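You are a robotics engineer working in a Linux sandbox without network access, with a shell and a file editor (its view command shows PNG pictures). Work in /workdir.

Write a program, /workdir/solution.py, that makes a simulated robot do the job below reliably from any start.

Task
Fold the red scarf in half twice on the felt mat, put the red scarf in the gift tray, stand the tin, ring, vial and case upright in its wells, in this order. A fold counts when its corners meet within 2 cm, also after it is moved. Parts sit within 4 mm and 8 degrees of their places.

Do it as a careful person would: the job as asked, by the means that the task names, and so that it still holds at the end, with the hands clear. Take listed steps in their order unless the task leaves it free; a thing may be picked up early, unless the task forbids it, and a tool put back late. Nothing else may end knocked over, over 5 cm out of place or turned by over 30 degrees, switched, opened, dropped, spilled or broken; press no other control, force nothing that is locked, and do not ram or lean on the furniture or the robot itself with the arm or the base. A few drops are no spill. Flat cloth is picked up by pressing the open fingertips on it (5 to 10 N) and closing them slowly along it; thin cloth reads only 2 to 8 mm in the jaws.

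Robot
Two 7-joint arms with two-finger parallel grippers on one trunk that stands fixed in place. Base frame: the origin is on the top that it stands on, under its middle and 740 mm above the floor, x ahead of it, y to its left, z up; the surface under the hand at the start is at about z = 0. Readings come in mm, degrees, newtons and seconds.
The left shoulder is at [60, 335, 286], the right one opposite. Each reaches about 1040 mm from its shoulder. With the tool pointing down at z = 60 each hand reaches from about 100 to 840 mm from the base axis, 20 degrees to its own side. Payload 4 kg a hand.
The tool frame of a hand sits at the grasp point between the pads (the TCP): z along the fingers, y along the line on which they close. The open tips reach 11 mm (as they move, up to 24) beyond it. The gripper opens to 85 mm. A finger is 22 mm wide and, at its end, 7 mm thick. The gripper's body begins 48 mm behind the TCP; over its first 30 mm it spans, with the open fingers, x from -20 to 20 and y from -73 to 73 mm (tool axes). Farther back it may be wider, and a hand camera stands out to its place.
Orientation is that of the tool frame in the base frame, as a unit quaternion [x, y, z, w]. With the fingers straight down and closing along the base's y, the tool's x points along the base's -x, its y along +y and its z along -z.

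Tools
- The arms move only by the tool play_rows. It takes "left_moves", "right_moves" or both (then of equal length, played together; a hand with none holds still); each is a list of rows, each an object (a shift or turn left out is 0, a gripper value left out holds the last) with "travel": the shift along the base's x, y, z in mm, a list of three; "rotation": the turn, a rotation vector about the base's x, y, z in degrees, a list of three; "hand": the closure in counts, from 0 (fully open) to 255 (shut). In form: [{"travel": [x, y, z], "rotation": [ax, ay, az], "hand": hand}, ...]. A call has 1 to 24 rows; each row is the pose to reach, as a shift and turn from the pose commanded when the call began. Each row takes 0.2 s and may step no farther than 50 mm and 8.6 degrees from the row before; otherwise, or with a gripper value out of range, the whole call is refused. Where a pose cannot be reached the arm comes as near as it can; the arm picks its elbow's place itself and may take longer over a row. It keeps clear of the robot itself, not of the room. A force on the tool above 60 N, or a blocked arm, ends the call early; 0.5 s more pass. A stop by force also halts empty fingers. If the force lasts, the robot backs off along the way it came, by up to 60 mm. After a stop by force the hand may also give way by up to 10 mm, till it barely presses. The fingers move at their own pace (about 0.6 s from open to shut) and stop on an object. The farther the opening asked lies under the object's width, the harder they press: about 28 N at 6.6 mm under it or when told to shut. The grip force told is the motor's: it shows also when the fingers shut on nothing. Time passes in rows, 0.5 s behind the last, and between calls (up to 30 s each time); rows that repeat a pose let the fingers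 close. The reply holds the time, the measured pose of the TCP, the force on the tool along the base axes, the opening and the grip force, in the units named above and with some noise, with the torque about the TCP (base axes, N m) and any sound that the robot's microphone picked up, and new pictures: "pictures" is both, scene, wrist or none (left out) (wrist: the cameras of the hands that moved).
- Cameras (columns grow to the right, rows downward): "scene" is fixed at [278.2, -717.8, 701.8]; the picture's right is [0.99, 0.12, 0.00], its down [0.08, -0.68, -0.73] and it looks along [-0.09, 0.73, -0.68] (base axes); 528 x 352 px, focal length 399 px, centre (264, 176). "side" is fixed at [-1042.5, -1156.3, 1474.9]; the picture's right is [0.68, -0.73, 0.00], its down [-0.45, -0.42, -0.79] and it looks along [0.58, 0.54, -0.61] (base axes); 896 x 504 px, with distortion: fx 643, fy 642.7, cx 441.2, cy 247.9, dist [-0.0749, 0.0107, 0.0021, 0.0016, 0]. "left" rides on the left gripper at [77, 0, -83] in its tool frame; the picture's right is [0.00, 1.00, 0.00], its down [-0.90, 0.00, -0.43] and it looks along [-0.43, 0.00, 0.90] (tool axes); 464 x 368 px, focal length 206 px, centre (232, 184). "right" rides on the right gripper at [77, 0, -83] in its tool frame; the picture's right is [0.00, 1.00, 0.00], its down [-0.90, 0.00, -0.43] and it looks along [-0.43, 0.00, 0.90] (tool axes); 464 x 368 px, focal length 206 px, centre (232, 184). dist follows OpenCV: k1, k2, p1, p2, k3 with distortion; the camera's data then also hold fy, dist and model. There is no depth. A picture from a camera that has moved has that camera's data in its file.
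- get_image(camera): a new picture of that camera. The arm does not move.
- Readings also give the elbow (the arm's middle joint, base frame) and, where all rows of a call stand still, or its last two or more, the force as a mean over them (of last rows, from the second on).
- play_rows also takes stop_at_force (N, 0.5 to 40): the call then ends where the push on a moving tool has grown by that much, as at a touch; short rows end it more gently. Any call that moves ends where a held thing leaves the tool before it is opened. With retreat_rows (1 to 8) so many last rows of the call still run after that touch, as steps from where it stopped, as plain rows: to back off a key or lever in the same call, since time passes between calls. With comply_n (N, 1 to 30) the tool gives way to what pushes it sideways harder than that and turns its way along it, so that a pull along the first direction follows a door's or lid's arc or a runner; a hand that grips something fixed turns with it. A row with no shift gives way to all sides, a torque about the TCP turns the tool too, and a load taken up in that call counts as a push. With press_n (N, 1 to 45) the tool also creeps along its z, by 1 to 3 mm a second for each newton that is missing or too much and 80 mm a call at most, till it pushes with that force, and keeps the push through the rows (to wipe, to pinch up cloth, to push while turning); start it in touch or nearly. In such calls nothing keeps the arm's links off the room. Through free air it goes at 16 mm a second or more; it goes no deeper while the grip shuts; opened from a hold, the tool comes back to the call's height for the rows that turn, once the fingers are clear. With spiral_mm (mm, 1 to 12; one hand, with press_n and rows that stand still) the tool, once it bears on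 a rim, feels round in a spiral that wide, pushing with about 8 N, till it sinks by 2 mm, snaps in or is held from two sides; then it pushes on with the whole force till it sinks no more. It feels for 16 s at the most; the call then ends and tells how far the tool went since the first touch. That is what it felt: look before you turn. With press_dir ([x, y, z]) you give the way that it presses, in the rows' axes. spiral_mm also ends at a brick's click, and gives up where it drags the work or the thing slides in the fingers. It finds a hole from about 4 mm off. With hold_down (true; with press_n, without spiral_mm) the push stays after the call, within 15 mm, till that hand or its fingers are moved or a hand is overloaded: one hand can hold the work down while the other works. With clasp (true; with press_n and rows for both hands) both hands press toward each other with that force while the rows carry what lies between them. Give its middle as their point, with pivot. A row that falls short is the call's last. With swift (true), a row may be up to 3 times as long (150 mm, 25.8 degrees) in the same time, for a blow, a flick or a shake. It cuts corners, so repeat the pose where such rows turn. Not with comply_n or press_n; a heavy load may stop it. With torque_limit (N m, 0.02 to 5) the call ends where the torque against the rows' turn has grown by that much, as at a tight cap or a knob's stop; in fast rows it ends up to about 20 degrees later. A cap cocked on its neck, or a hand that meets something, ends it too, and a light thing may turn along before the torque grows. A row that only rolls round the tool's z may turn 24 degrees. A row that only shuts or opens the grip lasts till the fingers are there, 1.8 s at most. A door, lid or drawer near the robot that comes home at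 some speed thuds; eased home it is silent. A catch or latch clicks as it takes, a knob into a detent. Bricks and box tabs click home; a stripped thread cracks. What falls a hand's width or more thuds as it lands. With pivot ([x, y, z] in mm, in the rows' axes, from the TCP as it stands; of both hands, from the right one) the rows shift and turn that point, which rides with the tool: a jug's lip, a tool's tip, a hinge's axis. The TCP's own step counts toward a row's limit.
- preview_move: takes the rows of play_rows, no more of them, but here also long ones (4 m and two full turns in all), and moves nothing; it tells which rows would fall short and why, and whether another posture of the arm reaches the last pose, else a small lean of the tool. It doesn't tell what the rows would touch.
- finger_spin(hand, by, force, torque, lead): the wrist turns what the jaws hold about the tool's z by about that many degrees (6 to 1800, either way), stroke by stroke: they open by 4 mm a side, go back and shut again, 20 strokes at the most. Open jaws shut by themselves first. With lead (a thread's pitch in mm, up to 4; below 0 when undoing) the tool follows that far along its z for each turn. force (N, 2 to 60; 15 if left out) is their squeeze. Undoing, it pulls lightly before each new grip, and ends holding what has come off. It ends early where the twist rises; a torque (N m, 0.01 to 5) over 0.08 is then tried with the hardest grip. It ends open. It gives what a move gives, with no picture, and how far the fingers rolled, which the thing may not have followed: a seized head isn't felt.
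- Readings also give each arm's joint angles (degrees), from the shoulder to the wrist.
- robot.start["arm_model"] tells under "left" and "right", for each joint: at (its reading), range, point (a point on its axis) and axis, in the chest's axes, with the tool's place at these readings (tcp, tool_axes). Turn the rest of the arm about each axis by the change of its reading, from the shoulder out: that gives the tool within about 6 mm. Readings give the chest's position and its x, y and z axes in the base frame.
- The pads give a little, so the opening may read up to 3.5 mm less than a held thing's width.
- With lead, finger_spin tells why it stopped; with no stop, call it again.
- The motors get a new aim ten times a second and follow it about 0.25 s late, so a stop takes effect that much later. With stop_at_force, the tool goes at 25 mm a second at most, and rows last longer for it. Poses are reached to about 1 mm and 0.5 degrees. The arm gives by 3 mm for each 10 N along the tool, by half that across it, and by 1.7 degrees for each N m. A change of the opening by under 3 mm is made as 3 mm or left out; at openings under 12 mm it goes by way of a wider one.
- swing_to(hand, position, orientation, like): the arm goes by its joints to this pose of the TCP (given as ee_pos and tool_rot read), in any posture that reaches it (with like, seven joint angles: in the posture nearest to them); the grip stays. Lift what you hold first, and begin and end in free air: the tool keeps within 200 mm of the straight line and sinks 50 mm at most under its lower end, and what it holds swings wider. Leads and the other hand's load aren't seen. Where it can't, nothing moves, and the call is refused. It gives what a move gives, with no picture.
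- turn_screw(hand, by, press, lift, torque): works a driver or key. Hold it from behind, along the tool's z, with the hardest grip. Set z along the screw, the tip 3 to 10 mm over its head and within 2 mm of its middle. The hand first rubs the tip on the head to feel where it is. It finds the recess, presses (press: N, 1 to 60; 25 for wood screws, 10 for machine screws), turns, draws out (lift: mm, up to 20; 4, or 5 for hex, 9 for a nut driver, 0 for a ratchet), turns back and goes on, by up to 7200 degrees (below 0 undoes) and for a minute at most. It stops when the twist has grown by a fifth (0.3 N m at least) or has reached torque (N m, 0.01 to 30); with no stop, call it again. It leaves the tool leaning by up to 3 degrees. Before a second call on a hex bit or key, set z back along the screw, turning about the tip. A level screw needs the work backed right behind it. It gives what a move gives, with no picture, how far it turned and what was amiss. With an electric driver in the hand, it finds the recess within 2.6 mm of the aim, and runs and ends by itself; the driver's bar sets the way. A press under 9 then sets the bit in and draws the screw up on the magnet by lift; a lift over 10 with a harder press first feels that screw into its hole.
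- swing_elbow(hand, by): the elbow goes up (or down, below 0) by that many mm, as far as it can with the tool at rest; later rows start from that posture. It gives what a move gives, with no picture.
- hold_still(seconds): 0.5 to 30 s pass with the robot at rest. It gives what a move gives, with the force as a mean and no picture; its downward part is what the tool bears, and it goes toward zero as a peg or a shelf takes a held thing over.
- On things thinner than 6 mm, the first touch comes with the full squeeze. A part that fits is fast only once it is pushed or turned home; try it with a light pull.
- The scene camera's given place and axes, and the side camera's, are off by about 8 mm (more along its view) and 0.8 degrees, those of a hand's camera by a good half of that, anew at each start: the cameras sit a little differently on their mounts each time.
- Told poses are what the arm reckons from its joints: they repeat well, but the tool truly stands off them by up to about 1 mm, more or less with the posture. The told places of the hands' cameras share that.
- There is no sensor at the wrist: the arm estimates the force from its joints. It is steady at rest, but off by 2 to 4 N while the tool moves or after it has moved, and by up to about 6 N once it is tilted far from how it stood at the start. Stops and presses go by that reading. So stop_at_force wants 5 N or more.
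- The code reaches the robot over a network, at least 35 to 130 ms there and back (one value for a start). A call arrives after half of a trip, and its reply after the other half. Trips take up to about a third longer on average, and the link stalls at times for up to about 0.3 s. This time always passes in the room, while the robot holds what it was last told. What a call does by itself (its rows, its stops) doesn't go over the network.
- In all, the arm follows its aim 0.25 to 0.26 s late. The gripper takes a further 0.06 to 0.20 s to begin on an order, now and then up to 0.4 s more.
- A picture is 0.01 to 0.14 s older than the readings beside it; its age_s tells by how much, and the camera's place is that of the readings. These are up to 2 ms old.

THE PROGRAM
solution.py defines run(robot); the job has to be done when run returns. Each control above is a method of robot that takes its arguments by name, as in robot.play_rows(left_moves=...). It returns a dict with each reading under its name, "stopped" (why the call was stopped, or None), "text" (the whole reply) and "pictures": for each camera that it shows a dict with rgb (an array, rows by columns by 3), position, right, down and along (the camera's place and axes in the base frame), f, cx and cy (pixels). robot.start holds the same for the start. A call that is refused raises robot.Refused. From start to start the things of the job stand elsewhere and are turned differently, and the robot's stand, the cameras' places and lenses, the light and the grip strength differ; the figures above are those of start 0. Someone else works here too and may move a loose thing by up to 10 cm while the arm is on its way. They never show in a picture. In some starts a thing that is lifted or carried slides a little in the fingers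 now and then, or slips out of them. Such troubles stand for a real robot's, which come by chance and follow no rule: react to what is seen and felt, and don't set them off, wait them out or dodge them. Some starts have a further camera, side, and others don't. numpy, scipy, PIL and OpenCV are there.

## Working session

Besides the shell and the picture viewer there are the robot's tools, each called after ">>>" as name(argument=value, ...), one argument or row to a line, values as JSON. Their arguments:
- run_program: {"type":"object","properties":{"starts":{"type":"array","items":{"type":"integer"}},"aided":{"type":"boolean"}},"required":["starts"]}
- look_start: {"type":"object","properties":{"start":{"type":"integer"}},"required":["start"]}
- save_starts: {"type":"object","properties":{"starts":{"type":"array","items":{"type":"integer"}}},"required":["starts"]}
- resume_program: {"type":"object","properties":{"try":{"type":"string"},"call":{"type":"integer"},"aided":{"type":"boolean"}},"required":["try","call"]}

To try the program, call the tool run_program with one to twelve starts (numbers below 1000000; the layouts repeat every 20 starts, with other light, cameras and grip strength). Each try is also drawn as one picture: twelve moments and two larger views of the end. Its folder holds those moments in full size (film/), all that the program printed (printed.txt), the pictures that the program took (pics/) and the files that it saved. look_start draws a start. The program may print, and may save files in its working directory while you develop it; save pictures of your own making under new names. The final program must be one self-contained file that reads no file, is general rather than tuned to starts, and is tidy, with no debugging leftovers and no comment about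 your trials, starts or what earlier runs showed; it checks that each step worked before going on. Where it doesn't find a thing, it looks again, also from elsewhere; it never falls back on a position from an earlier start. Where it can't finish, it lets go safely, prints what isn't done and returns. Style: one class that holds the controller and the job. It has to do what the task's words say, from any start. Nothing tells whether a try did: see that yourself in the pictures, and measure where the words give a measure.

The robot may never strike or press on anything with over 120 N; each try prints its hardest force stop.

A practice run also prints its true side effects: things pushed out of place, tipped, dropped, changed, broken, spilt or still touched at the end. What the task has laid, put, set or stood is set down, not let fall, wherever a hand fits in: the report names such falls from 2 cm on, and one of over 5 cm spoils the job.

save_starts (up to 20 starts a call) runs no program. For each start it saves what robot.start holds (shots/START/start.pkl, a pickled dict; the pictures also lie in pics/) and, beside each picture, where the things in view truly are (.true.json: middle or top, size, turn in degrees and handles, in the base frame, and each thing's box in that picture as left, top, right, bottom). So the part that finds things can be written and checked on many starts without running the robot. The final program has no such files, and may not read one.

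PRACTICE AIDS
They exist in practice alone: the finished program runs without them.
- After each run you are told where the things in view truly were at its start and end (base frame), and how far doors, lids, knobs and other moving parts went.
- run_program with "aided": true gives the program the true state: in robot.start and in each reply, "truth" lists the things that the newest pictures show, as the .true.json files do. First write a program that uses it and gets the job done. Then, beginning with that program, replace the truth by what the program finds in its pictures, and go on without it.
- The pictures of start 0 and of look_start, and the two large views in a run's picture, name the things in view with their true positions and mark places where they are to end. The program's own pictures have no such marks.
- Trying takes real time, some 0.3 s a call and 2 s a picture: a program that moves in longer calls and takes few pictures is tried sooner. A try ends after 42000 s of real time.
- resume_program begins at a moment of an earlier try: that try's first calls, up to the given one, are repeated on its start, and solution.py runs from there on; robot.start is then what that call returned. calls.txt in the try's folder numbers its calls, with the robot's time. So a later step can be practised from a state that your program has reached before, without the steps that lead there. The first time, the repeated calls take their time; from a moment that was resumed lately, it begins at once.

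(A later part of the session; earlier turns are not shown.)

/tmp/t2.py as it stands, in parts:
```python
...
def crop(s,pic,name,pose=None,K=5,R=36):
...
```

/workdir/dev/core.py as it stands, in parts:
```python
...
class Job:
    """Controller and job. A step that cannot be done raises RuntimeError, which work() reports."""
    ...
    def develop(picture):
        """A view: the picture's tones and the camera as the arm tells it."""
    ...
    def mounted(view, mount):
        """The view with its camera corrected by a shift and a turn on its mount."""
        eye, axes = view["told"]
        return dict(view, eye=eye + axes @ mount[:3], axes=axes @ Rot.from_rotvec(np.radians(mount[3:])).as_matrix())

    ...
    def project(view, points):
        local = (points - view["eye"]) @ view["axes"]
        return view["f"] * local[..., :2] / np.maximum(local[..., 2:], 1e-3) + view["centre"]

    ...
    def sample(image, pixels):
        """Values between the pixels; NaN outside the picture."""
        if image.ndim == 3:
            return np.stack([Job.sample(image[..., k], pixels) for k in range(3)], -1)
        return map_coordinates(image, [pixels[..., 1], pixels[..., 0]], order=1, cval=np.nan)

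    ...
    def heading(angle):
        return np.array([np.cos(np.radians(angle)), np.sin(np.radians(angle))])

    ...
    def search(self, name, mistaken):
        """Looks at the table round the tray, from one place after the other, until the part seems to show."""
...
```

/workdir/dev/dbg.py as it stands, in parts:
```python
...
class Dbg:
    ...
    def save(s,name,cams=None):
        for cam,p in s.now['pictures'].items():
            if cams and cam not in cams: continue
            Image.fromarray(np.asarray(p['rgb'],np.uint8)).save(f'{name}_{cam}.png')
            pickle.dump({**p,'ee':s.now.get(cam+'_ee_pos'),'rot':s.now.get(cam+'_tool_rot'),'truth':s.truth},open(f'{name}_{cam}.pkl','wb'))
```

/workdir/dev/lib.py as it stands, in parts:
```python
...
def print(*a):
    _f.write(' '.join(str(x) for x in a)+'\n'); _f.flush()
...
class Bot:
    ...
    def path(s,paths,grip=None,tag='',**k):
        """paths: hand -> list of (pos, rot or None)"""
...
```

```bash
cd /workdir; cat dev/p4_parts.py; cat dev/exp33.py
```

```text
    # ------------------------------------------------------------------ handling the parts

    def well(self, name):
        return self.insert[:2] + self.turned([PARTS[name][2], 0], self.insert[5])

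    def study_wells(self):
        """Measures the insert from two sides and notes which parts stand in their wells. Gives the views."""
        for _ in range(3):
            self.rise("right", 130.0)
            above = self.within("right", self.insert[:2] + self.turned([10, 0], self.insert[5]), 240, 640)
            views = [self.view_from("right", above, 130.0, yaw + self.insert[5]) for yaw in (270, 180)]
            if all(views):
                pose, support = self.fit(views, "insert", self.snap(views[0], "insert", self.insert, 12)[0])
                if support > 0.45:
                    self.insert = pose
                    seated = [name for name in PARTS if name in self.handled and self.seated(name, views)]
                    self.done = [step for step in self.done if step not in PARTS] + seated
                    return views
            self.find_tray()
        raise RuntimeError("the wells cannot be made out")

    def seated(self, name, views):
        """Whether a part stands on the floor of its well."""
        home = np.r_[self.well(name), WELL_FLOOR, 0, 0, self.insert[5]]
        pose, support = self.fit(views, name, home, free=(0, 1, 2), reaches=(4, 3, 2))
        self.report(name, home, pose, support)
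        return support > 0.6 and np.linalg.norm(pose[:2] - home[:2]) < 3.5 and pose[2] < WELL_FLOOR + HIGH[name]

    def report(self, *args):
        pass

    def search(self, name, mistaken):
        """Looks at the table round the tray, from one place after the other, until the part seems to show."""
        def fresh(place):
            return all(np.linalg.norm(place - other) > 25 for other in mistaken)

        self.rise("right", 200.0)
        best = LIKELY
        for offset in ((120, -70), (-60, -110), (260, -110), (60, 90), (-200, -80), (330, 60)):
            point = self.within("right", self.insert[:2] + self.turned(offset, self.insert[5]), 320, 600)
            view = np.linalg.norm(point) > 230 and self.view_from(
                "right", point, 330.0, 180.0 + self.bearing(point - self.shoulder["right"][:2]))
            if not view:
                continue
            for other in PARTS:
                if other not in self.done:
                    pose, support = self.find_part(view, other, 0.0, fresh)
                    if support > (best if other == name else SURE[other] + 0.1):
                        self.loose[other], best = pose, support if other == name else best
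            if best > SURE[name] + 0.1:
                break
        return name in self.loose

    def holding(self, name, foot, yaw, tilt):
        """The pose of the hand that holds a part with its foot here: the fingers leave its lowest 10 mm free."""
        rot = self.tool(yaw, tilt)
        c, s = self.heading(abs(tilt))
        return foot + (10.5 + 11 * s + 8 * c) * UP - (self.tip(PARTS[name][0]) - 8) * rot.apply(UP), rot

    def others(self, name):
        """Place, radius and top of the other parts, as far as they are known."""
        feet = {**self.loose, **{other: np.r_[self.well(other), WELL_FLOOR] for other in PARTS if other in self.done}}
        return [(foot[:2], PARTS[other][0] * (0.7 if other == "case" else 0.5), foot[2] + PARTS[other][1])
                for other, foot in feet.items() if other != name]

    def crowding(self, name, pos, rot):
        """How near the open hand comes to the other parts, the tray and the robot's own posts; 0 when clear."""
        half = PARTS[name][0] / 2 + OPEN_BY / 2 + 4
        balls = np.array([[x, s * half, 14, 5] for x in (-7, 7) for s in (-1, 1)]
                         + [[0, s * 55, -62, 24] for s in (-1, 1)] + [[84, s * 12, -86, 16] for s in (-1, 1)], float)
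        spots = pos + rot.apply(balls[:, :3])
        posts = self.others(name) + [(self.shoulder["right"][:2], 55, 400), (self.chest[:2], 60, 900)]
        gaps = [np.maximum(np.linalg.norm(spots[:, :2] - place, axis=1) - radius, spots[:, 2] - top)
                for place, radius, top in posts]
        x, y = self.turned(spots[:, :2] - self.insert[:2], -self.insert[5]).T
        wall = np.abs(np.maximum(np.abs(x) - 107, np.abs(y - 107) - 148)) - 2
        gaps.append(np.maximum(wall, spots[:, 2] - 30))
        return float(np.clip(10 + balls[:, 3] - np.min(gaps, 0), 0, None).sum())

    def awkward(self, pos, rot, yaw):
        """How far a pose of the right hand lies outside its wrist's reach and range of turn; 0 when within."""
        twist = (yaw - self.bearing(self.wrist("right", pos, rot))) % 360
        return 10 * (self.strain("right", pos, rot) + max(0, abs(twist - 180) - 160))

    def goal(self, name, pose):
        """Where a part goes: into its well, or first back to the table if it has come to rest elsewhere in the tray."""
        return self.origin if pose[2] > 0 else np.r_[self.well(name), WELL_FLOOR]

    def plan(self, name, pose):
        """Yaw at the part, yaw at its goal and the tilt kept between them, so that the part stays upright."""
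        def awkward(foot, yaw, tilt):
            return self.awkward(*self.holding(name, foot, yaw, tilt), yaw)

        seat, plans = self.goal(name, pose), []
        for tilt in range(0, 37, 3):
            drop = min((self.insert[5] + a for a in (180, 0)), key=lambda yaw: awkward(seat, yaw, tilt))
            for yaw in (pose[5] + np.arange(0, 360, 90) if name == "case" else np.arange(0, 360, 15)):
                if all(abs((yaw - other + 180) % 360 - 180) > 20 for other in self.blocked[name]):
                    cost = (tilt + awkward(seat, drop, tilt) + awkward(pose[:3], yaw, tilt)
                            + 3 * self.crowding(name, *self.holding(name, pose[:3], yaw, tilt))
                            + 6 * abs(self.heading(yaw - self.insert[5])[0]) + 0.01 * abs(yaw % 360 - 200))
                    plans.append((cost, yaw, drop, tilt))
        if not plans:
            raise RuntimeError(f"the hand cannot get at the {name}")
        return min(plans)[1:]

    def approach(self, name):
        """Comes down over a part, look by look, following it if it is moved. Gives the grasp that fits, or None."""
        mistaken, plan, planned, level = [], None, None, 0
        for _ in range(24):
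            if name not in self.loose and not self.search(name, mistaken):
                return None
            pose = self.loose[name]
            if pose[4]:
                if not self.stand_up(name, pose):
                    mistaken.append(self.loose.pop(name)[:2])
                plan = None
                continue
            if plan is None or np.linalg.norm(pose[:2] - planned[:2]) > 8:
                plan, planned, level = self.plan(name, pose), pose, 0
            yaw, drop, tilt = plan
            yaw += (pose[5] - planned[5] + 45) % 90 - 45
            pos, rot = self.holding(name, pose[:3], yaw, tilt)
            if level == len(HOVERS):
                return pose, yaw, drop, tilt
            self.rise("right", pos[2] + HOVERS[level])
            if not self.travel("right", pos + HOVERS[level] * UP, rot, grip=PARTS[name][0] + OPEN_BY):
                self.blocked[name].append(yaw)
                plan = None
                continue
            seen, support = self.find_part(self.look("right"), name, pose[2],
                                           lambda place: np.linalg.norm(place - pose[:2]) < 130)
            self.report(name, pose, seen, support)
            if support < SURE[name] - 0.15 * (pose[2] > 0):
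                if level == 0:
                    mistaken.append(pose[:2])
                del self.loose[name]
                plan, self.blocked[name] = None, []
                continue
            self.loose[name] = seen
            level += np.linalg.norm(seen[:2] - pose[:2]) < (8 if level == 0 else 2.5)
        return None

    def holds(self, name):
        return abs(self.width("right") - PARTS[name][0] + 1.5) < 3.5 and self.now["right_grip_force"] > 3

    def in_hand(self, name, foot, turn):
        """Measures how far the held part has slid down. Gives its foot in the tool's frame; None if gone or askew."""
        view, rot = self.look("right"), self.ori("right")
        if not self.holds(name):
            return None
        expected = np.r_[self.pos("right") + rot.apply(foot), 0, 0, self.bearing(rot.apply([0, 1, 0])) + turn]
        pose, support = max((self.fit([view], name, expected - [0, 0, slid, 0, 0, 0], free=(2,))
                             for slid in (0, 4, 8, 12)), key=lambda found: found[1])
        self.report(name, expected, pose, support)
        return rot.inv().apply(pose[:3] - self.pos("right")) if support > 0.3 else None

    def set_down(self):
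        """Lowers the hand until what it holds, or a finger, bears on something, and lets go."""
        if self.now["right_grip_force"] > 1.5 and self.width("right") > 10:
            self.move({"right": [np.r_[self.pos("right")[:2], 22.0]]}, step=4.0, stop_at_force=6.0)
        self.grip(["right"], self.width("right") + 7)
        self.move({"right": [self.pos("right") + 30 * UP]}, step=10.0)

    def close_on(self, name):
        self.grip(["right"], PARTS[name][0] - 1.3 - 112 / self.strength["right"])     # about 18 N: the case is brittle
        return self.holds(name)

    def plan_turn(self, name, pose):
        """The hand's poses at a part that lies on its side, and where it has turned that part upright."""
        width, holds, plans = PARTS[name][0], {}, []
        for turn, tilt in product(range(0, 360, 20), range(-55, 31, 5)):
            rot = self.tool(pose[5] + turn, tilt)
            pos = np.r_[pose[:2], width / 2 + 2] - (self.tip(width) - 5) * rot.apply(UP)
            cost = self.awkward(pos, rot, pose[5] + turn) + 3 * self.crowding(name, pos, rot) + tilt ** 2 / 100
            holds[turn, tilt] = cost, self.stance("right", pos, rot)[3], (pos, rot)
        for top in (0, 180) if name == "ring" else (0,):        # the ring's ends look alike; it falls top first
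            likely = self.heading(pose[5] + top) @ (pose[:2] - self.gripped[name]) > 0
            for ((turn, tilt), first), ((_, after), last) in product(holds.items(), repeat=2):
                raised = {0: after - tilt, 180: tilt - after}.get(abs(turn - top), 0)
                if FALLEN[name][2] <= raised <= 90:
                    cost = first[0] + last[0] + 0.3 * abs(last[1] - first[1]) - 0.5 * raised - 40 * likely
                    plans.append((cost, first[2], last[2]))
        return min(plans, key=lambda plan: plan[0])[1:]

    def stand_up(self, name, pose):
        """Turns a part that seems to lie on its side back onto its foot. Tells whether there was one."""
        self.rise("right", 130.0)
        above = self.within("right", pose[:2], 170, 640)
        outward = self.bearing(above - self.shoulder["right"][:2])
        views = list(filter(None, (self.view_from("right", above, 110.0, outward + yaw) for yaw in (225, 135))))
        found = [self.match(view, name, 0.0, 90, lambda place: np.linalg.norm(place - pose[:2]) < 60) for view in views]
        pose, support = max((self.fit(views, name, seen + [0, 0, 0, 0, 0, turn]) for seen, clear in found if clear > LIKELY
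                             for turn in (0, 90, 180, 270)), key=lambda fitted: fitted[1], default=(pose, 0.0))
        self.report_fallen(name, pose, support)
        if support < 0.6:
            return False
        (pos, rot), (place, upright) = self.plan_turn(name, pose)
        if (self.travel("right", pos + 70 * UP, rot, grip=PARTS[name][0] + OPEN_BY)
                and self.move({"right": [(pos, rot)]}, step=6.0, stop_at_force=8.0) and self.close_on(name)):
            self.move({"right": [pos + CARRY * UP]}, step=12.0)
            self.move({"right": self.orbit("right", place + CARRY * UP, upright, 20.0)})
        self.set_down()
        self.loose[name] = np.r_[pose[:2], np.zeros(4)]
        return True

    def report_fallen(self, *args):
        pass

    def pick(self, name, pose, yaw, tilt):
        """Grips a part and lifts it. Gives its foot in the tool's frame, or None."""
        pos, rot = self.holding(name, pose[:3], yaw, tilt)
        self.move({"right": [(pos + (HOVERS[-1] - 4) * UP, rot)]})
        self.gripped[name] = pose[:2]
        if not self.move({"right": [(pos, rot)]}, step=6.0, stop_at_force=8.0):
            self.blocked[name].append(yaw)
        elif self.close_on(name):
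            foot = self.ori("right").inv().apply(pose[:3] - self.pos("right")) * (1, 0, 1)
            self.move({"right": [pos + CARRY * UP]}, step=12.0)
            held = self.in_hand(name, foot, 0.0)
            if held is not None and np.linalg.norm(held - foot) < 4:
                return foot
            self.set_down()
        self.grip(["right"], PARTS[name][0] + OPEN_BY)
        return None

    def carry(self, name, foot, place, rot):
        """Takes the held part over a place, as low as the things on its way allow. Tells whether it arrives."""
        way = np.array([pos[:2] for pos, _ in self.orbit("right", np.r_[place, CARRY] - rot.apply(foot), rot, 20.0)])
        tops = [top for at, radius, top in self.others(name)
                if np.linalg.norm(way - at, axis=1).min() < radius + 0.7 * PARTS[name][0] + 20]
        tops += [height for other, (_, height, _) in PARTS.items() if other not in (name, *self.done, *self.loose)]
        goal = np.r_[place, max([CARRY] + [top + 12 for top in tops])] - rot.apply(foot)
        self.rise("right", goal[2])
        return self.move({"right": self.orbit("right", goal, rot, 20.0)}) and self.holds(name)

    def seat(self, name, foot, rot):
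        """Sets the part that is held over its well into it, and lets go."""
        def hand(z):
            return np.r_[self.well(name), z] - rot.apply(foot), rot

        self.move({"right": [hand(INSERT_TOP + 20)]}, step=12.0)
        held = self.in_hand(name, foot, 0.0)
        if held is not None and np.linalg.norm(held - foot) > 3:
            foot = held
        if self.holds(name):
            self.move({"right": [hand(INSERT_TOP + 6)]}, step=12.0)
            self.move({"right": [hand(WELL_FLOOR - 1.5)]}, step=2.0, stop_at_force=6.0)
        if self.holds(name) and self.pos("right")[2] > hand(WELL_FLOOR + 2.5)[0][2]:
            self.rows({"right": [{}] * 3}, press_n=10.0, press_dir=[0, 0, -1], spiral_mm=4.0)
        clear = np.r_[self.turned([0, max(0.0, PARTS[name][0] - 32) / 9], self.insert[5]), 0.5]     # of the tray's wall
        self.rows({"right": [{"hand": self.counts(PARTS[name][0] + 5), "travel": clear.tolist()}] * 3})
        self.move({"right": [self.pos("right") + 36 * UP]}, step=9.0)

    def stand(self, name, views):
        """One try at standing a part in its well."""
        if name in self.handled:
            pose, support = max((self.find_part(view, name, INSERT_TOP - 2, lambda place: True) for view in views),
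                                key=lambda found: found[1])
            if support > SURE[name] - 0.15:
                self.loose[name] = pose
        grasp = self.approach(name)
        if grasp is None:
            raise RuntimeError(f"the {name} is not in sight")
        pose, yaw, drop, tilt = grasp
        foot = self.pick(name, pose, yaw, tilt)
        if foot is None:
            return
        goal, rot = self.goal(name, pose), self.tool(drop, tilt)
        self.handled.add(name)
        self.blocked[name] = []
        del self.loose[name]
        if pose[2] == 0:
            self.origin = pose[:3]
        if self.carry(name, foot, goal[:2], rot) and pose[2] == 0:
            self.seat(name, foot, rot)
        else:
            self.loose[name] = np.r_[(self.pos("right") + self.ori("right").apply(foot))[:2], 0, 0, 0, drop]
            self.set_down()

    def stand_parts(self):
        for _ in range(14):
            views = self.study_wells()
            waiting = [name for name in PARTS if name not in self.done]
            if not waiting:
                return
            self.stand(waiting[0], views)
        raise RuntimeError("the parts do not stay in their wells")

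    # ------------------------------------------------------------------ the job

    def let_go(self):
        """Sets down whatever a hand still holds, opens the jaws and lifts the hands."""
        for side in SIDES:
            try:
                if self.now[side + "_grip_force"] > 5 and self.width(side) > 0.25:
                    self.move({side: [np.r_[self.pos(side)[:2], 30.0]]}, step=10.0, stop_at_force=8.0)
                self.grip([side], min(85.0, self.width(side) + 25))
                self.rise(side, 200.0)
            except self.robot.Refused as refusal:
                print(f"The {side} hand could not be cleared: {refusal}")

    def work(self):
        try:
            self.survey()
            crease, angle = self.fold_once()
            self.done.append("first fold")
            self.fold_again(crease, angle)
            self.done.append("second fold")
            self.stow_scarf(crease, angle)
            self.done.append("scarf in the tray")
            self.stand_parts()
            self.rise("right", 220.0)
            print("The scarf lies folded in the tray and the four parts stand in their wells.")
        except (RuntimeError, self.robot.Refused) as trouble:
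            self.let_go()
            missing = [step for step in ("first fold", "second fold", "scarf in the tray", *PARTS)
                       if step not in self.done]
            print(f"Stopped: {trouble}. Not done: {', '.join(missing)}.")


def run(robot):
    Job(robot).work()
from wrap import *
class T(W):
    top={}
    def topple(s,name):
        pose,yaw,drop,tilt=s.approach(name); foot=s.pick(name,pose,yaw,tilt)
        if foot is None: return
        after=tilt-(62 if name=='ring' else 60); after=max(after,-60)
        opts=[]
        for y in range(0,360,20):
            rot=s.tool(y,after); pos=np.r_[pose[:2],24.]-(s.tip(PARTS[name][0])-8)*rot.apply(UP)
            opts.append((s.awkward(pos,rot,y)+3*s.crowding(name,pos,rot),y,pos,rot))
        best=min(o[0] for o in opts); opts=[o for o in opts if o[0]<best+10]
        _,y,pos,rot=opts[np.random.default_rng(START+len(name)).integers(len(opts))]
        s.move({'right':s.orbit('right',pos+30*UP,rot,20.)}); s.set_down()
        s.top[name]=y; log('R toppled',name,ri(pose[:2]),'top',y,'rotated',tilt-after,s.truth[NAMES[name]])
    def report_fallen(s,name,pose,support):
        log('R fallen',name,r1(pose[[0,1,5]]),round(support,2),'true',s.truth[NAMES[name]]['centre'],s.truth[NAMES[name]]['yaw'],s.truth[NAMES[name]]['tilt'],'top',s.top.get(name))
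    def plan_turn(s,name,pose):
        t=s.truth[NAMES[name]]
        if FIX and name=='vial' and name in s.top:
            pose=pose.copy(); pose[:2]=t['centre'][:2]
            if s.heading(pose[5]-s.top[name])[0]<0: pose[5]+=180
        r=super().plan_turn(name,pose); log('R turn',name,*[ri(s.stance('right',*p)) for p in r],[round(s.strain('right',*p)) for p in r],[round(s.crowding(name,*p)) for p in r]); return r
    def stand_up(s,name,pose):
        r=super().stand_up(name,pose); log('R stood',name,r,s.truth[NAMES[name]]['centre'],s.truth[NAMES[name]]['tilt']); return r
    def test(s):
        try:
            s.survey(); s.study_wells()
            for name in ('ring','vial'):
                s.topple(name)
                g=s.approach(name); t=s.truth[NAMES[name]]
                log('R result',name,g and ri(g[0][:2]),t['centre'],t['tilt'])
        except (RuntimeError,s.robot.Refused) as e: s.let_go(); print(e)
FIX=True
```

```bash
cd /workdir; cat dev/p2_vision.py
```

```text
    # ------------------------------------------------------------------ pictures

    @staticmethod
    def develop(picture):
        """A view: the picture's tones and the camera as the arm tells it."""
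        rgb = np.asarray(picture["rgb"], np.float32)
        logs = np.log(cv2.GaussianBlur(rgb, (0, 0), 0.6) + 6)
        return {"tones": np.dstack([logs.mean(2), logs[..., 0] - logs[..., 1], logs[..., 2] - logs[..., 1]]),
                "redness": rgb[..., 0] - rgb[..., 1],
                "told": (np.array(picture["position"], float),
                         np.array([picture[k] for k in ("right", "down", "along")], float).T),
                "f": picture["f"], "centre": np.array([picture["cx"], picture["cy"]]) - 0.5}

    @staticmethod
    def mounted(view, mount):
        """The view with its camera corrected by a shift and a turn on its mount."""
        eye, axes = view["told"]
        return dict(view, eye=eye + axes @ mount[:3], axes=axes @ Rot.from_rotvec(np.radians(mount[3:])).as_matrix())

    def look(self, side):
        view = self.develop(self.rows({side: [{}]}, pictures="wrist")["pictures"][side])
        if side not in self.cast:
            self.learn_cast(side, view)
        view["tones"] -= self.cast.get(side, 0.0)
        return self.mounted(view, self.mount[side])

    def learn_cast(self, side, view):
        """Takes the colour cast of a camera and the light from the felt round the scarf, once that shows."""
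        scarf = self.cloth(view)
        felt = cv2.dilate(scarf, np.ones((25, 25), np.uint8)) > cv2.dilate(scarf, np.ones((9, 9), np.uint8))
        if scarf.sum() > 3000:
            self.cast[side] = (np.median(view["tones"][felt], 0) - FELT) * (RED + BLUE)

    @staticmethod
    def project(view, points):
        local = (points - view["eye"]) @ view["axes"]
        return view["f"] * local[..., :2] / np.maximum(local[..., 2:], 1e-3) + view["centre"]

    @staticmethod
    def ground(view, pixels, z):
        """Where the rays through these pixels meet the level z; rays that do not go down end far away."""
        rays = np.c_[(pixels - view["centre"]) / view["f"], np.ones(len(pixels))] @ view["axes"].T
        return view["eye"][:2] + rays[:, :2] * (z - view["eye"][2]) / np.minimum(rays[:, 2:], -1e-3)

    @staticmethod
    def sample(image, pixels):
        """Values between the pixels; NaN outside the picture."""
        if image.ndim == 3:
            return np.stack([Job.sample(image[..., k], pixels) for k in range(3)], -1)
        return map_coordinates(image, [pixels[..., 1], pixels[..., 0]], order=1, cval=np.nan)

    @staticmethod
    def heading(angle):
        return np.array([np.cos(np.radians(angle)), np.sin(np.radians(angle))])

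    @staticmethod
    def bearing(vector):
        return float(np.degrees(np.arctan2(vector[1], vector[0])))

    @staticmethod
    def turned(vectors, angle):
        c, s = Job.heading(angle)
        return np.asarray(vectors, float) @ np.array([[c, s], [-s, c]])

    # ------------------------------------------------------------------ seeing the scarf

    @staticmethod
    def cloth(view):
        """Mask of the largest red patch, with the dots of its pattern filled."""
        tones = view["tones"]
        red = ((tones[..., 1] > 0.65) & (tones[..., 2] > -0.25)).astype(np.uint8)
        red = cv2.morphologyEx(red, cv2.MORPH_CLOSE, np.ones((9, 9), np.uint8))
        patches = cv2.findContours(red, cv2.RETR_EXTERNAL, cv2.CHAIN_APPROX_NONE)[0]
        mask = np.zeros_like(red)
        if patches:
            cv2.drawContours(mask, [max(patches, key=cv2.contourArea)], 0, 1, -1)
        return mask

    def hem(self, view):
        """Pixels, to a fraction, at which the scarf borders on the mat."""
        contours = cv2.findContours(self.cloth(view), cv2.RETR_EXTERNAL, cv2.CHAIN_APPROX_NONE)[0]
        if not contours or len(contours[0]) < 40:
            return np.empty((0, 2))
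        border = contours[0][:, 0].astype(float)
        along = np.roll(border, -4, 0) - np.roll(border, 4, 0)
        outward = np.c_[-along[:, 1], along[:, 0]] / np.maximum(np.linalg.norm(along, axis=1), 1e-6)[:, None]
        probes = border[:, None] + np.arange(-3, 3.01, 0.5)[:, None] * outward[:, None]
        redness, tones = self.sample(view["redness"], probes), self.sample(view["tones"], probes)
        inner, outer = redness[:, :3].max(1), redness[:, -1]
        on_mat = ((tones[:, -1, 0] > tones[:, 0, 0] - 0.35) & (tones[:, -1, 1] < 0.25) & (tones[:, -1, 2] > -0.35)
                  & (inner - outer > 20))
        share = np.clip((redness - outer[:, None]) / np.maximum(inner - outer, 1)[:, None], 0, 1)
        return (border + (0.5 * share[:, 3:].sum(1) - 1.75)[:, None] * outward)[on_mat]

    def flat_scarf(self, views):
        """Rough middle and angle of the flat scarf, or None unless all of it shows."""
        points = np.vstack([self.ground(v, self.hem(v), MAT) for v in views]).astype(np.float32)
        if len(points) < 100:
            return None
        middle, size, angle = cv2.minAreaRect(points)
        if np.abs(np.array(size) - SCARF).max() > 30:
            return None
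        return np.r_[middle, (angle + 45) % 90 - 45]

    def calibrate(self, views, square):
        """Finds the camera's mount and the scarf's square that agree best with its hem in all views."""
        hems = [self.hem(v)[::2] for v in views]

        def misfit(x):
            points = np.vstack([self.ground(self.mounted(v, x[:6]), h, MAT) for v, h in zip(views, hems)])
            return np.r_[np.abs(self.turned(points - x[6:8], -x[8])).max(1) - x[9] / 2, x[:3] / 5, x[3:6] / 0.5]

        rough = least_squares(misfit, np.r_[np.zeros(6), square, SCARF], loss="soft_l1", f_scale=5)
        fine = least_squares(misfit, rough.x, loss="cauchy", f_scale=0.6)
        errors = np.split(np.abs(fine.fun[:-6]), np.cumsum([len(h) for h in hems])[:-1])
        return fine.x[:6], fine.x[6:9], max(np.percentile(e, 70) for e in errors if len(e))

    # ------------------------------------------------------------------ seeing rigid things
    # A thing is drawn as edge points: place, direction, and the mix of tones that rises by 1 to the right of it.

    @staticmethod
    def arc(radius, z, rise, middle=(0.0, 0.0), toward=0.0, span=360.0, count=32):
        angles = np.radians(toward + ((np.arange(count) + 0.5) / count - 0.5) * span)
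        c, s = np.cos(angles), np.sin(angles)
        return np.c_[middle[0] + radius * c, middle[1] + radius * s, np.full(count, z), -s, c, np.zeros(count),
                     np.tile(rise, (count, 1))]

    @staticmethod
    def stroke(start, end, rise, count=8):
        start, span = np.array(start, float), np.subtract(end, start)
        return np.c_[start + np.linspace(0.14, 0.86, count)[:, None] * span,
                     np.tile(np.r_[span / np.linalg.norm(span), rise], (count, 1))]

    def flanks(self, radius, height, toward, rise):
        """The two sides of an upright cylinder that is seen from this bearing; the tones rise inward."""
        flank = radius * self.heading(toward + 90)
        return np.vstack([self.stroke(np.r_[flank, height], np.r_[flank, 0], rise, 6),
                          self.stroke(np.r_[-flank, 0], np.r_[-flank, height], rise, 6)])

    def square(self, side, z, rises, middle=(0.0, 0.0)):
        corners = [np.r_[self.heading(90 * k - 45) * side / 2 ** 0.5 + middle, z] for k in range(5)]
        return np.vstack([self.stroke(a, b, rise, 10) for a, b, rise in zip(corners, corners[1:], rises)])

    def drawing(self, name, eye):
        """The edges of a thing, in its own frame, that a camera at eye sees."""
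        if name == "tin":
            return np.vstack([self.arc(24.1, 25.0, -BLUE / 0.13 - LIGHT / 0.3), self.arc(20.5, 25.0, -RED / 0.08)])
        near = self.bearing(eye)
        if name == "ring":
            return np.vstack([self.arc(10.55, 26.3, LIGHT / 0.3, count=24),
                              self.flanks(16.2, 25, near, (RED - BLUE) / 0.1),
                              self.arc(15.2, 1.0, (BLUE - RED) / 0.15, toward=near, span=170, count=12),
                              self.arc(16.2, 25.0, (BLUE - RED) / 0.08, toward=near + 180, span=170, count=6)])
        if name == "vial":
            return np.vstack([self.arc(8.6, 31.3, (-RED - 0.2 * LIGHT) / 0.2, toward=near, span=130, count=16),
                              self.arc(9.85, 41.4, -LIGHT / 0.15, toward=near, span=170, count=12),
                              self.flanks(11.1, 30, near, -(RED + 0.2 * LIGHT) / 0.15)])
        if name == "case":
            walls = [eye[:2] @ self.heading(90 * k) > 22 + 0.05 * eye[2] for k in range(4)]
            return self.square(44.0, 29.0, [-LIGHT / 0.3 if shows else (RED - BLUE) / 0.35 for shows in walls])
        edges = [self.stroke((106, 41.4, INSERT_TOP), (-106, 41.4, INSERT_TOP), (LIGHT - RED) / 0.3, 24)]
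        for part, (width, _, place) in PARTS.items():
            if part in self.done:
                seat = np.r_[place, 0, WELL_FLOOR, np.zeros(6)]
                edges.append(self.drawing(part, eye - seat[:3]) + seat)
            elif part in self.handled:
                continue
            elif part == "case":
                edges.append(self.square(width + 2, INSERT_TOP, [LIGHT / 0.12] * 4, (place, 0)))
            else:
                edges.append(self.arc(width / 2 + 1, INSERT_TOP, LIGHT / 0.12, (place, 0)))
        return np.vstack(edges)

    def outline(self, name, eye):
        """The outline of a round part that lies on its side."""
        radius, (rise, (low, high), _) = PARTS[name][0] / 2, FALLEN[name]
        middle = np.array([-radius, 0, (low + high) / 2])
        near = self.bearing(eye - middle)
        edges = np.vstack([self.flanks(radius, high - low, near, rise) + low * np.eye(9)[2],
                           self.arc(radius, low, rise, toward=near + 180 * (eye[2] < low), span=150, count=8),
                           self.arc(radius, high, rise, toward=near + 180 * (eye[2] > high), span=150, count=8)])
        edges[:, 0] -= radius
        edges[:, 6:] *= np.sign((np.cross(edges[:, :3] - eye, edges[:, 3:6]) * (middle - eye)).sum(1))[:, None]
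        if name == "ring" and abs(eye[2]) > 13 + 0.15 * abs(eye[0]):        # its dark bore shows
            end = np.sign(eye[2])
            return np.vstack([edges, self.arc(10.55, 13.0 * end, end * LIGHT / 0.3, middle, count=16)])
        return edges

    @staticmethod
    def attitude(pose):
        return Rot.from_euler("ZYX", pose[:2:-1], degrees=True)

    def seen_edges(self, view, name, pose):
        eye = self.attitude(pose).inv().apply(view["eye"] - pose[:3])
        return self.outline(name, eye) if pose[4] else self.drawing(name, eye)

    def imaged(self, view, edges, pose):
        """Pixels of the edge points of a thing at this pose, and the normals there."""
        turn = self.attitude(pose).as_matrix().T
        points = edges[:, :3] @ turn + pose[:3]
        pixels = self.project(view, points)
        along = self.project(view, points + 0.5 * edges[:, 3:6] @ turn) - pixels
        return pixels, np.c_[-along[:, 1], along[:, 0]] / np.maximum(np.linalg.norm(along, axis=1), 1e-9)[:, None]

    def contrast(self, view, edges, pixels, normals):
        step = self.sample(view["tones"], pixels + normals) - self.sample(view["tones"], pixels - normals)
        return np.nan_to_num((step * edges[:, 6:]).sum(-1))

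    def snap(self, view, name, pose, reach):
        """Slides a thing's drawing over the picture by up to reach pixels; gives the best pose and its support."""
        edges = self.seen_edges(view, name, pose)
        pixels, normals = self.imaged(view, edges, pose)
        grid = np.arange(-reach, reach + 0.1, max(1.0, reach / 8))
        shifts = np.stack(np.meshgrid(grid, grid), -1).reshape(-1, 2)
        support = np.clip(self.contrast(view, edges, pixels + shifts[:, None], normals), -1, 1).mean(1)
        level = pose[2] + self.attitude(pose).apply(edges[:, :3].mean(0))[2]
        anchor = self.project(view, np.r_[pose[:2], level])
        place = self.ground(view, anchor + shifts[[support.argmax()]], level)[0]
        return np.r_[place, pose[2:]], support.max()

    def fit(self, views, name, pose, free=None, reaches=(4, 2)):
        """Draws a thing onto the nearest edges in the views; gives its pose and the share of it that shows."""
        pose = np.array(pose, float)
        free = list(free or ((0, 1, 5) if name in ("case", "insert") or pose[4] else (0, 1)))
        for reach in reaches:
            matches = []
            for view in views:
                edges = self.seen_edges(view, name, pose)
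                pixels, normals = self.imaged(view, edges, pose)
                steps = np.arange(-reach - 0.5, reach + 0.51, 0.5)
                rise = self.contrast(view, edges, pixels + steps[:, None, None] * normals, normals)
                best = (rise * np.exp(-0.5 * (steps[:, None] / reach) ** 2))[1:-1].argmax(0) + 1
                before, peak, after = (rise[best + k, np.arange(len(best))] for k in (-1, 0, 1))
                nudge = np.clip(0.25 * (after - before) / np.maximum(2 * peak - before - after, 1e-6), -0.5, 0.5)
                matches.append((view, edges, pixels + (steps[best] + nudge)[:, None] * normals, normals,
                                np.sqrt(np.clip(peak, 0, 1))))

            def misfit(change, start=pose, matches=matches):
                trial = start.copy()
                trial[free] += change
                return np.concatenate([((self.imaged(v, e, trial)[0] - found) * n).sum(1) * weight
                                       for v, e, found, n, weight in matches] + [change / 100])

            pose[free] += least_squares(misfit, np.zeros(len(free)), loss="cauchy", f_scale=reach / 5).x
        rises = [self.contrast(v, e, *self.imaged(v, e, pose)) for v, e, *_ in matches]
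        return pose, float(np.clip(np.concatenate(rises), -1, 1).mean())

    def find_insert(self, view):
        """Pose of the purple insert, its y toward the tray's bay, or None."""
        tones = view["tones"]
        purple = ((tones[..., 1] > 0.17) & (tones[..., 1] < 0.55) & (tones[..., 2] > 0.11)).astype(np.uint8)
        purple = cv2.morphologyEx(purple, cv2.MORPH_OPEN, np.ones((3, 3), np.uint8))
        for patch in cv2.findContours(purple, cv2.RETR_EXTERNAL, cv2.CHAIN_APPROX_NONE)[0]:
            points = self.ground(view, patch[:, 0].astype(float), INSERT_TOP).astype(np.float32)
            middle, size, angle = cv2.minAreaRect(points)
            if 180 < max(size) < 230 and 50 < min(size) < 100:
                angle += 90 * (size[1] > size[0])
                starts = [self.snap(view, "insert", np.r_[middle, 0, 0, 0, (a + 180) % 360 - 180], 8)[0]
                          for a in (angle, angle + 180)]
                pose, support = max((self.fit([view], "insert", p) for p in starts), key=lambda found: found[1])
                if support > 0.35:
                    return pose
        return None

    def in_tray_frame(self, points):
        return self.turned(points[..., :2] - self.insert[:2], -self.insert[5])

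    def could_stand(self, place, z):
        """Whether a part could stand here: raised in the tray, else round it and clear of the robot's posts."""
        x, y = self.in_tray_frame(place)
        if z > 0:
            return abs(x) < 104 and -40 < y < 250
        return (abs(x) < 450 and -300 < y < 260 and not (abs(x) < 115 and -50 < y < 262)
                and min(np.linalg.norm(place - post[:2]) for post in (self.chest, self.shoulder["right"])) > 60)

    def blobs(self, view, cue, level):
        """Places, on this level, of the patches that have a part's colour and size; the clearest first."""
        tone, size, _, reds, blues = cue
        size *= view["f"] / (view["eye"][2] - level)
        shade = (view["tones"] @ tone).astype(np.float32)
        peaks = cv2.GaussianBlur(shade, (0, 0), 0.5 * size) - cv2.GaussianBlur(shade, (0, 0), 1.2 * size)
        _, red, blue = cv2.split(cv2.GaussianBlur(view["tones"], (0, 0), 1.0))
        tinted = (reds[0] < red) & (red < reds[1]) & (blues[0] < blue) & (blue < blues[1])
        rows, columns = np.nonzero((peaks == maximum_filter(peaks, 7)) & (peaks > 0.02) & tinted)
        return self.ground(view, np.c_[columns, rows][np.argsort(-peaks[rows, columns])].astype(float), level)

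    def match(self, view, name, z, pitch, allowed):
        """Pose and support of the likeliest part with this pitch and its foot at z, at the places that are allowed."""
        cue = CUES["fallen " + name if pitch else name]
        level = z + cue[2]
        reach = round(12 * view["f"] / (view["eye"][2] - level))
        yaws = range(0, 180, 15) if pitch else range(0, 90, 10) if name == "case" else (0,)
        places = [place for place in self.blobs(view, cue, level) if self.could_stand(place, z) and allowed(place)]
        starts = [self.snap(view, name, np.r_[place, z, 0, pitch, yaw], reach)
                  for place in places[:36 // len(yaws)] for yaw in yaws]
        fits = [self.fit([view], name, pose) for pose, _ in sorted(starts, key=lambda start: -start[1])[:3]]
        return max(fits, key=lambda found: found[1], default=(None, 0.0))

    def find_part(self, view, name, z, allowed):
        """Pose and support of a part. A round one that has been in the fingers may have come to lie on its side."""
        found = self.match(view, name, z, 0, allowed)
        if found[1] < SURE[name] and z == 0 and name in FALLEN and name in self.gripped:
            return max(found, self.match(view, name, z, 90, allowed), key=lambda found: found[1])
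        return found
```

```bash
cd /workdir; cat dev/p0_head.py; grep -h "^R \(result\|toppled\|stood\)" runs/228_start478/log.txt runs/228_start477/log.txt | cut -c1-150 | tail -40
```

```text
"""Fold the red scarf twice, lay it in the gift tray and stand four parts in the tray's wells.

Lengths are in mm, angles in degrees, forces in newtons, all in the base frame unless said otherwise.
A hand's yaw is 0 with its camera toward -x and its jaws closing along y; its tilt leans it toward its camera.
The pose of a thing is (x, y, z of its foot, roll, pitch, yaw). A part that lies on its side has a pitch of 90,
its top toward its yaw, and for its foot the point of the table under its middle.
"""
from itertools import product

import cv2
import numpy as np
from scipy.ndimage import map_coordinates, maximum_filter
from scipy.optimize import least_squares
from scipy.spatial.transform import Rotation as Rot

SIDES = {"left": 1, "right": -1}
UP = np.array([0.0, 0.0, 1.0])
DOWN = Rot.from_quat([0, 1, 0, 0])
WRIST = 309.0                   # from the TCP back to the wrist's centre
NEAR, FAR = 258.0, 712.0        # distances of the wrist from the shoulder at which the arm works well

SCARF, MAT = 360.0, 3.5         # side of the scarf, height at which it lies
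PINCH, HALF = 164.5, 162.0      # from the scarf's middle to each hand when it pinches, and when it carries
SPAN, BIAS = 32.0, 5.0          # opening of the jaws for that pinch, and their turn, which makes the cloth buckle
GLIDE = (   # the hands' way down in the first fold, so flat that the hems do not curl: run, height, lean
    (0, 203, 28), (100, 179, 28), (160, 146, 20), (215, 96, 11), (258, 50, 3), (280, 36, 0))
FLIP = (    # the second fold's arc about the middle of the first crease: bearing, elevation, radius, roll of the hand
    (89, 15, 163, 1), (85, 27, 163, 4), (76, 38, 165, 12), (62, 44, 167, 24), (42, 45, 172, 39), (20, 44, 180, 49),
    (0, 43, 187, 52), (-17, 42, 191, 42), (-32, 38, 194, 34), (-45, 34, 195, 24), (-55, 28, 194, 17),
    (-64, 22, 188, 12), (-73, 17, 177, 8), (-90, 7, 152, 0))
LEAD = 25.0                     # the hand turns this far ahead of that arc, so that the inner layer comes along
SHORT = 10.0                    # the arc ends this far short, and the layers are then drawn into line by sight
PRINT = (-14.0, 17.0)           # from the lowest corner to the corner of the top layer's print when they are in line
ASKEW = {"left": 0, "right": -6}        # turn of the jaws that gather the folded edge; the lowest layer buckles by it
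APART = {"left": 19, "right": 0}        # least lean away from each other of hands that hold one edge
DEPTHS = (48.0, 56.0, 64.0)     # how much of the folded edge is gathered into the jaws, try by try
LAY = (     # the fingertips' way over the tray's far wall into the bay: run from its middle, height, roll of the hands
    (195, 185, 0), (150, 160, 0), (120, 135, 0), (90, 102, -5), (50, 66, -10), (0, 40, -12), (-49, 13, -10))
INSERT_TOP, WELL_FLOOR = 16.0, 8.0
BAY = 147.0                     # from the row of wells to the middle of the tray's free bay
PARTS = {                       # width, height, place of the well along the row; in the order of the task
    "tin": (50.0, 25.0, 74.0),
    "ring": (32.0, 26.0, 16.5),
    "vial": (23.0, 42.0, -27.5),
    "case": (44.0, 29.0, -77.0),
}
OPEN_BY = 16.0                  # the jaws come down this much wider than the part
HOVERS = (110.0, 55.0)          # heights over the grasp from which a part is looked at
CARRY = 44.0                    # least height of a carried part's foot

# Pictures are read in three tones: log brightness, log red over green and log blue over green.
LIGHT, RED, BLUE = np.eye(3)
FELT = 0.11 * RED - 0.07 * BLUE         # the mat's colour, to which all pictures are balanced
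CUES = {    # the tone in which a part stands out, that patch's size and height, and its ranges of red and blue
    "tin": (RED + BLUE, 20.0, 25.0, (0.04, 0.65), (-0.14, 0.22)),
    "ring": (-LIGHT, 9.0, 26.0, (0.11, 1.2), (-1.3, -0.08)),
    "vial": (-RED - 0.5 * BLUE, 8.0, 24.0, (-1.0, 0.15), (-1.5, -0.2)),
    "case": (BLUE - RED, 24.0, 22.0, (-0.8, -0.04), (0.15, 1.2)),
    "fallen ring": (RED - BLUE, 18.0, 20.0, (0.25, 1.2), (-1.3, -0.3)),
    "fallen vial": (-RED - 0.5 * BLUE, 12.0, 15.0, (-1.0, 0.15), (-1.5, -0.2)),
}
FALLEN = {  # for a part on its side: the tone that rises into it, the ends of that outline, the least turn that rights it
    "ring": ((RED - BLUE) / 0.22, (-11.5, 11.5), 60),
    "vial": (-(RED + 0.2 * LIGHT) / 0.15, (-21.0, 10.3), 80),
}
LIKELY = 0.42                   # share of a part's edges that must show from afar, to go and look closer
SURE = {"tin": 0.45, "ring": 0.7, "vial": 0.48, "case": 0.62}       # the share that must show from close by
HIGH = {"tin": 3.2, "ring": 6.5, "vial": 4.0, "case": 3.2}          # a part that seems this high sits on the well's rim


class Job:
    """Controller and job. A step that cannot be done raises RuntimeError, which work() reports."""

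    def __init__(self, robot):
        self.robot = robot
        self.now = robot.start
        self.model = {s: {k: np.array(v, float) for k, v in robot.start["arm_model"][s].items()} for s in SIDES}
        self.chest = np.array(robot.start["chest position"], float)
        self.chest_axes = np.array(robot.start["chest axes"], float).T
        self.shoulder = {s: self.chest + self.chest_axes @ (self.model[s]["point"][0] * (1, 1, 0)) for s in SIDES}
        self.mount = {s: np.zeros(6) for s in SIDES}
        self.cast = {}
        self.strength = {}
        self.scarf = {}
        self.held = None
        self.insert = None
        self.loose = {}
        self.blocked = {name: [] for name in PARTS}
        self.gripped = {}
        self.handled = set()
        self.origin = None
        self.done = []

R toppled ring [189,-349] top 60 rotated 62 {'name': 'wooden scarf ring', 'centre': [191.0, -348.0, 16.0], 'size': [32.0, 32.0, 26.0], 'yaw': -30.0, '
R stood ring False [191.0, -348.0, 16.0] 90
R stood ring False [191.0, -348.0, 16.0] 90
R stood ring True [195.0, -356.0, 13.0] 0
R result ring [195,-355] [195.0, -356.0, 13.0] 0
R toppled vial [449,-348] top 40 rotated 60 {'name': 'glitter vial', 'centre': [452.0, -352.0, 12.0], 'size': [23.0, 23.0, 42.0], 'yaw': 129.0, 'tilt'
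R stood vial True [448.0, -356.0, 21.0] 0
R result vial [448,-355] [448.0, -356.0, 21.0] 0
R toppled ring [109,-187] top 140 rotated 62 {'name': 'wooden scarf ring', 'centre': [108.0, -1.0, 13.0], 'size': [32.0, 32.0, 26.0], 'yaw': 176.0, 't
R stood ring False [108.0, -1.0, 13.0] 180
R stood ring False [108.0, -1.0, 13.0] 180
R stood ring False [108.0, -1.0, 13.0] 180
R stood ring False [108.0, -1.0, 13.0] 180
R stood ring False [108.0, -1.0, 13.0] 180
R stood ring False [108.0, -1.0, 13.0] 180
R stood ring False [108.0, -1.0, 13.0] 180
R stood ring False [108.0, -1.0, 13.0] 180
R stood ring False [108.0, -1.0, 13.0] 180
R stood ring False [108.0, -1.0, 13.0] 180
R stood ring False [108.0, -1.0, 13.0] 180
R stood ring False [108.0, -1.0, 13.0] 180
R stood ring False [108.0, -1.0, 13.0] 180
R stood ring False [108.0, -1.0, 13.0] 180
R stood ring False [108.0, -1.0, 13.0] 180
R result ring None [108.0, -1.0, 13.0] 180
R toppled vial [526,-283] top 220 rotated 60 {'name': 'glitter vial', 'centre': [528.0, -284.0, 12.0], 'size': [23.0, 23.0, 42.0], 'yaw': 130.0, 'tilt
R stood vial True [531.0, -282.0, 21.0] 0
R result vial [530,-282] [531.0, -282.0, 21.0] 0
```

```bash
cd /workdir; cat rg2.py | head -40; ls runs/228_start469 runs/228_start472 | grep -i stand; cat sheet.py
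```

```text
import sys,pickle,numpy as np
sys.path[:0]=['/workdir/dev']
from core import *
from PIL import Image
from scipy.ndimage import gaussian_filter
items=pickle.load(open('ridges.pkl','rb'))
def load(f):
    d=pickle.load(open(f[:-4]+'.pkl','rb')); d['rgb']=np.array(Image.open(f)); v=Job.develop(d); v['tones']-=d['cast']; return Job.mounted(v,d['mount']),d
def meas(f):
    v,d=load(f); side='left' if 'left' in f else 'right'
    along, out = np.meshgrid(np.arange(-36.0, 37.0), np.arange(-5.0, 40.0, 0.5), indexing="ij")
    points = np.array(d['ee'])[:2] + Job.turned(np.dstack([out, along]), 90*SIDES[side])
    tones = Job.sample(v["tones"], Job.project(v, np.dstack([points, np.full(out.shape, MAT)])))
    a=along[:,0]; b=np.abs(a)>20; res=[]; hems=[]
    red=gaussian_filter(np.nan_to_num(tones[...,1]),(0.7,1))
    felt=np.median(red[:,-16:],1,keepdims=True)
    for m in ((tones[..., 1] > 0.55) & (tones[..., 2] > -0.3), red>felt+0.3, red>felt+0.22):
        hem=np.where(m,out,-5.).max(1); hems.append(hem)
        res.append((np.polyval(np.polyfit(a[b], hem[b], 1), a) - hem)[np.abs(a) < 8].max())
    return res,hems,tones
if __name__=='__main__':
    R=[(meas(f)[0],f) for _,f,_ in items]
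    for k in (1,2):
        print(k); 
        for r,f in sorted(R,key=lambda r:r[0][k])[:32]: print(np.round(r,1),f[5:])
    for r,f in R:
        if '411' in f: print(np.round(r,1),f)
v080_stand_up_right.pkl
v080_stand_up_right.png
v082_stand_up_right.pkl
v082_stand_up_right.png
v054_stand_up_right.pkl
v054_stand_up_right.png
v056_stand_up_right.pkl
v056_stand_up_right.png
v098_stand_up_right.pkl
v098_stand_up_right.png
v100_stand_up_right.pkl
v100_stand_up_right.png
import sys
from PIL import Image, ImageDraw
# usage: sheet.py out cols scale files...
import os
out,cols,sc=sys.argv[1],int(sys.argv[2]),float(sys.argv[3]); fs=[f for f in sys.argv[4:] if os.path.exists(f)]
ims=[Image.open(f).convert('RGB') for f in fs]
ims=[i.resize((int(i.width*sc),int(i.height*sc)),Image.LANCZOS) for i in ims]
w=max(i.width for i in ims);h=max(i.height for i in ims)
W=Image.new('RGB',(w*cols,h*((len(ims)+cols-1)//cols)))
for k,(i,f) in enumerate(zip(ims,fs)):
    ImageDraw.Draw(i).text((3,3),f[5:],fill=(255,255,0))
    W.paste(i,(w*(k%cols),h*(k//cols)))
W.save(out)
```

```bash
cd /workdir; cat > vl.py <<'E'
import sys,pickle,glob,re,numpy as np
sys.path[:0]=['/workdir/dev']
from core import *
from PIL import Image
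def load(f):
    d=pickle.load(open(f[:-4]+'.pkl','rb')); d['rgb']=np.array(Image.open(f)); v=Job.develop(d); v['tones']-=d['cast']; return Job.mounted(v,d['mount']),d
cases=[]
for s in (469,472,476,477,478,480,483):
    fs=sorted(glob.glob(f'runs/228_start{s}/v*_stand_up_right.png'))[-2:]
    L=[l for l in open(f'runs/228_start{s}/log.txt') if l.startswith('R fallen vial')][-1]
    m=re.search(r'true \[([-\d.]+), ([-\d.]+), ([-\d.]+)\].* top (\d+)',L)
    cases.append((s,fs,np.array([float(m[1]),float(m[2])]),float(m[4])))
if __name__=='__main__':
    W=Image.new('RGB',(7*240,480))
    for k,(s,fs,c,top) in enumerate(cases):
        for j,f in enumerate(fs):
            v,d=load(f); p=Job.project(v,np.r_[c,12.]); 
            W.paste(Image.open(f).crop((int(p[0])-40,int(p[1])-40,int(p[0])+40,int(p[1])+40)).resize((240,240),Image.LANCZOS),(k*240,j*240))
            u=np.r_[Job.heading(top),0]
            print(s,[np.round(Job.sample(v['tones'],Job.project(v,np.r_[c,z]+a*u)[None])[0],2).tolist() for a,z in ((-32,3),(-8,22),(16,20),(34,3))])
    W.save('vl.png')
E
python3 vl.py
```

```text
469 [[4.610000133514404, 0.2800000011920929, -0.3799999952316284], [5.179999828338623, -0.23000000417232513, -0.2800000011920929], [5.079999923706055, 0.20999999344348907, -0.46000000834465027], [5.210000038146973, 0.17000000178813934, -0.2800000011920929]]
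469 [[4.610000133514404, 0.30000001192092896, -0.4000000059604645], [4.610000133514404, -0.8100000023841858, -0.7200000286102295], [5.110000133514404, 0.20999999344348907, -0.44999998807907104], [5.199999809265137, 0.17000000178813934, -0.30000001192092896]]
472 [[4.96999979019165, 0.18000000715255737, -0.25999999046325684], [5.380000114440918, -0.07000000029802322, -0.10999999940395355], [4.949999809265137, 0.20000000298023224, -0.4099999964237213], [4.900000095367432, 0.23999999463558197, -0.4099999964237213]]
472 [[4.909999847412109, 0.20999999344348907, -0.33000001311302185], [4.309999942779541, -0.6399999856948853, -0.6299999952316284], [4.900000095367432, 0.25, -0.49000000953674316], [4.889999866485596, 0.23000000417232513, -0.3799999952316284]]
476 [[4.860000133514404, 0.23999999463558197, -0.36000001430511475], [5.300000190734863, -0.10999999940395355, -0.15000000596046448], [5.039999961853027, 0.20000000298023224, -0.4699999988079071], [5.059999942779541, 0.17000000178813934, -0.3100000023841858]]
476 [[5.010000228881836, 0.23000000417232513, -0.3700000047683716], [4.889999866485596, -0.5699999928474426, -0.550000011920929], [5.130000114440918, 0.20000000298023224, -0.4699999988079071], [5.179999828338623, 0.17000000178813934, -0.28999999165534973]]
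477 [[4.96999979019165, 0.23999999463558197, -0.3400000035762787], [5.239999771118164, -0.15000000596046448, -0.20999999344348907], [5.0, 0.23999999463558197, -0.5099999904632568], [5.0, 0.23999999463558197, -0.3799999952316284]]
477 [[4.820000171661377, 0.25, -0.3700000047683716], [4.579999923706055, -0.44999998807907104, -0.5099999904632568], [4.579999923706055, 0.3499999940395355, -0.5299999713897705], [4.690000057220459, 0.2800000011920929, -0.3499999940395355]]
478 [[4.699999809265137, 0.1599999964237213, -0.3400000035762787], [5.210000038146973, -0.05999999865889549, -0.10000000149011612], [4.449999809265137, 0.36000001430511475, -0.5199999809265137], [4.449999809265137, 0.3199999928474426, -0.3799999952316284]]
478 [[4.960000038146973, 0.18000000715255737, -0.30000001192092896], [4.420000076293945, -0.7900000214576721, -0.7400000095367432], [4.880000114440918, 0.23999999463558197, -0.49000000953674316], [4.78000020980835, 0.25, -0.38999998569488525]]
480 [[5.300000190734863, 0.1599999964237213, -0.25], [5.059999942779541, -0.23999999463558197, -0.28999999165534973], [4.710000038146973, 0.3400000035762787, -0.5299999713897705], [5.110000133514404, 0.20999999344348907, -0.33000001311302185]]
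480 [[5.420000076293945, 0.14000000059604645, -0.23999999463558197], [5.510000228881836, -0.029999999329447746, -0.11999999731779099], [4.920000076293945, 0.33000001311302185, -0.5199999809265137], [5.039999961853027, 0.25999999046325684, -0.36000001430511475]]
483 [[4.489999771118164, 0.30000001192092896, -0.3799999952316284], [5.159999847412109, -0.20999999344348907, -0.23999999463558197], [5.059999942779541, 0.20999999344348907, -0.46000000834465027], [5.050000190734863, 0.1899999976158142, -0.3499999940395355]]
483 [[5.130000114440918, 0.2199999988079071, -0.3499999940395355], [4.960000038146973, -0.5, -0.5199999809265137], [4.989999771118164, 0.2800000011920929, -0.5099999904632568], [4.869999885559082, 0.27000001072883606, -0.3799999952316284]]
```

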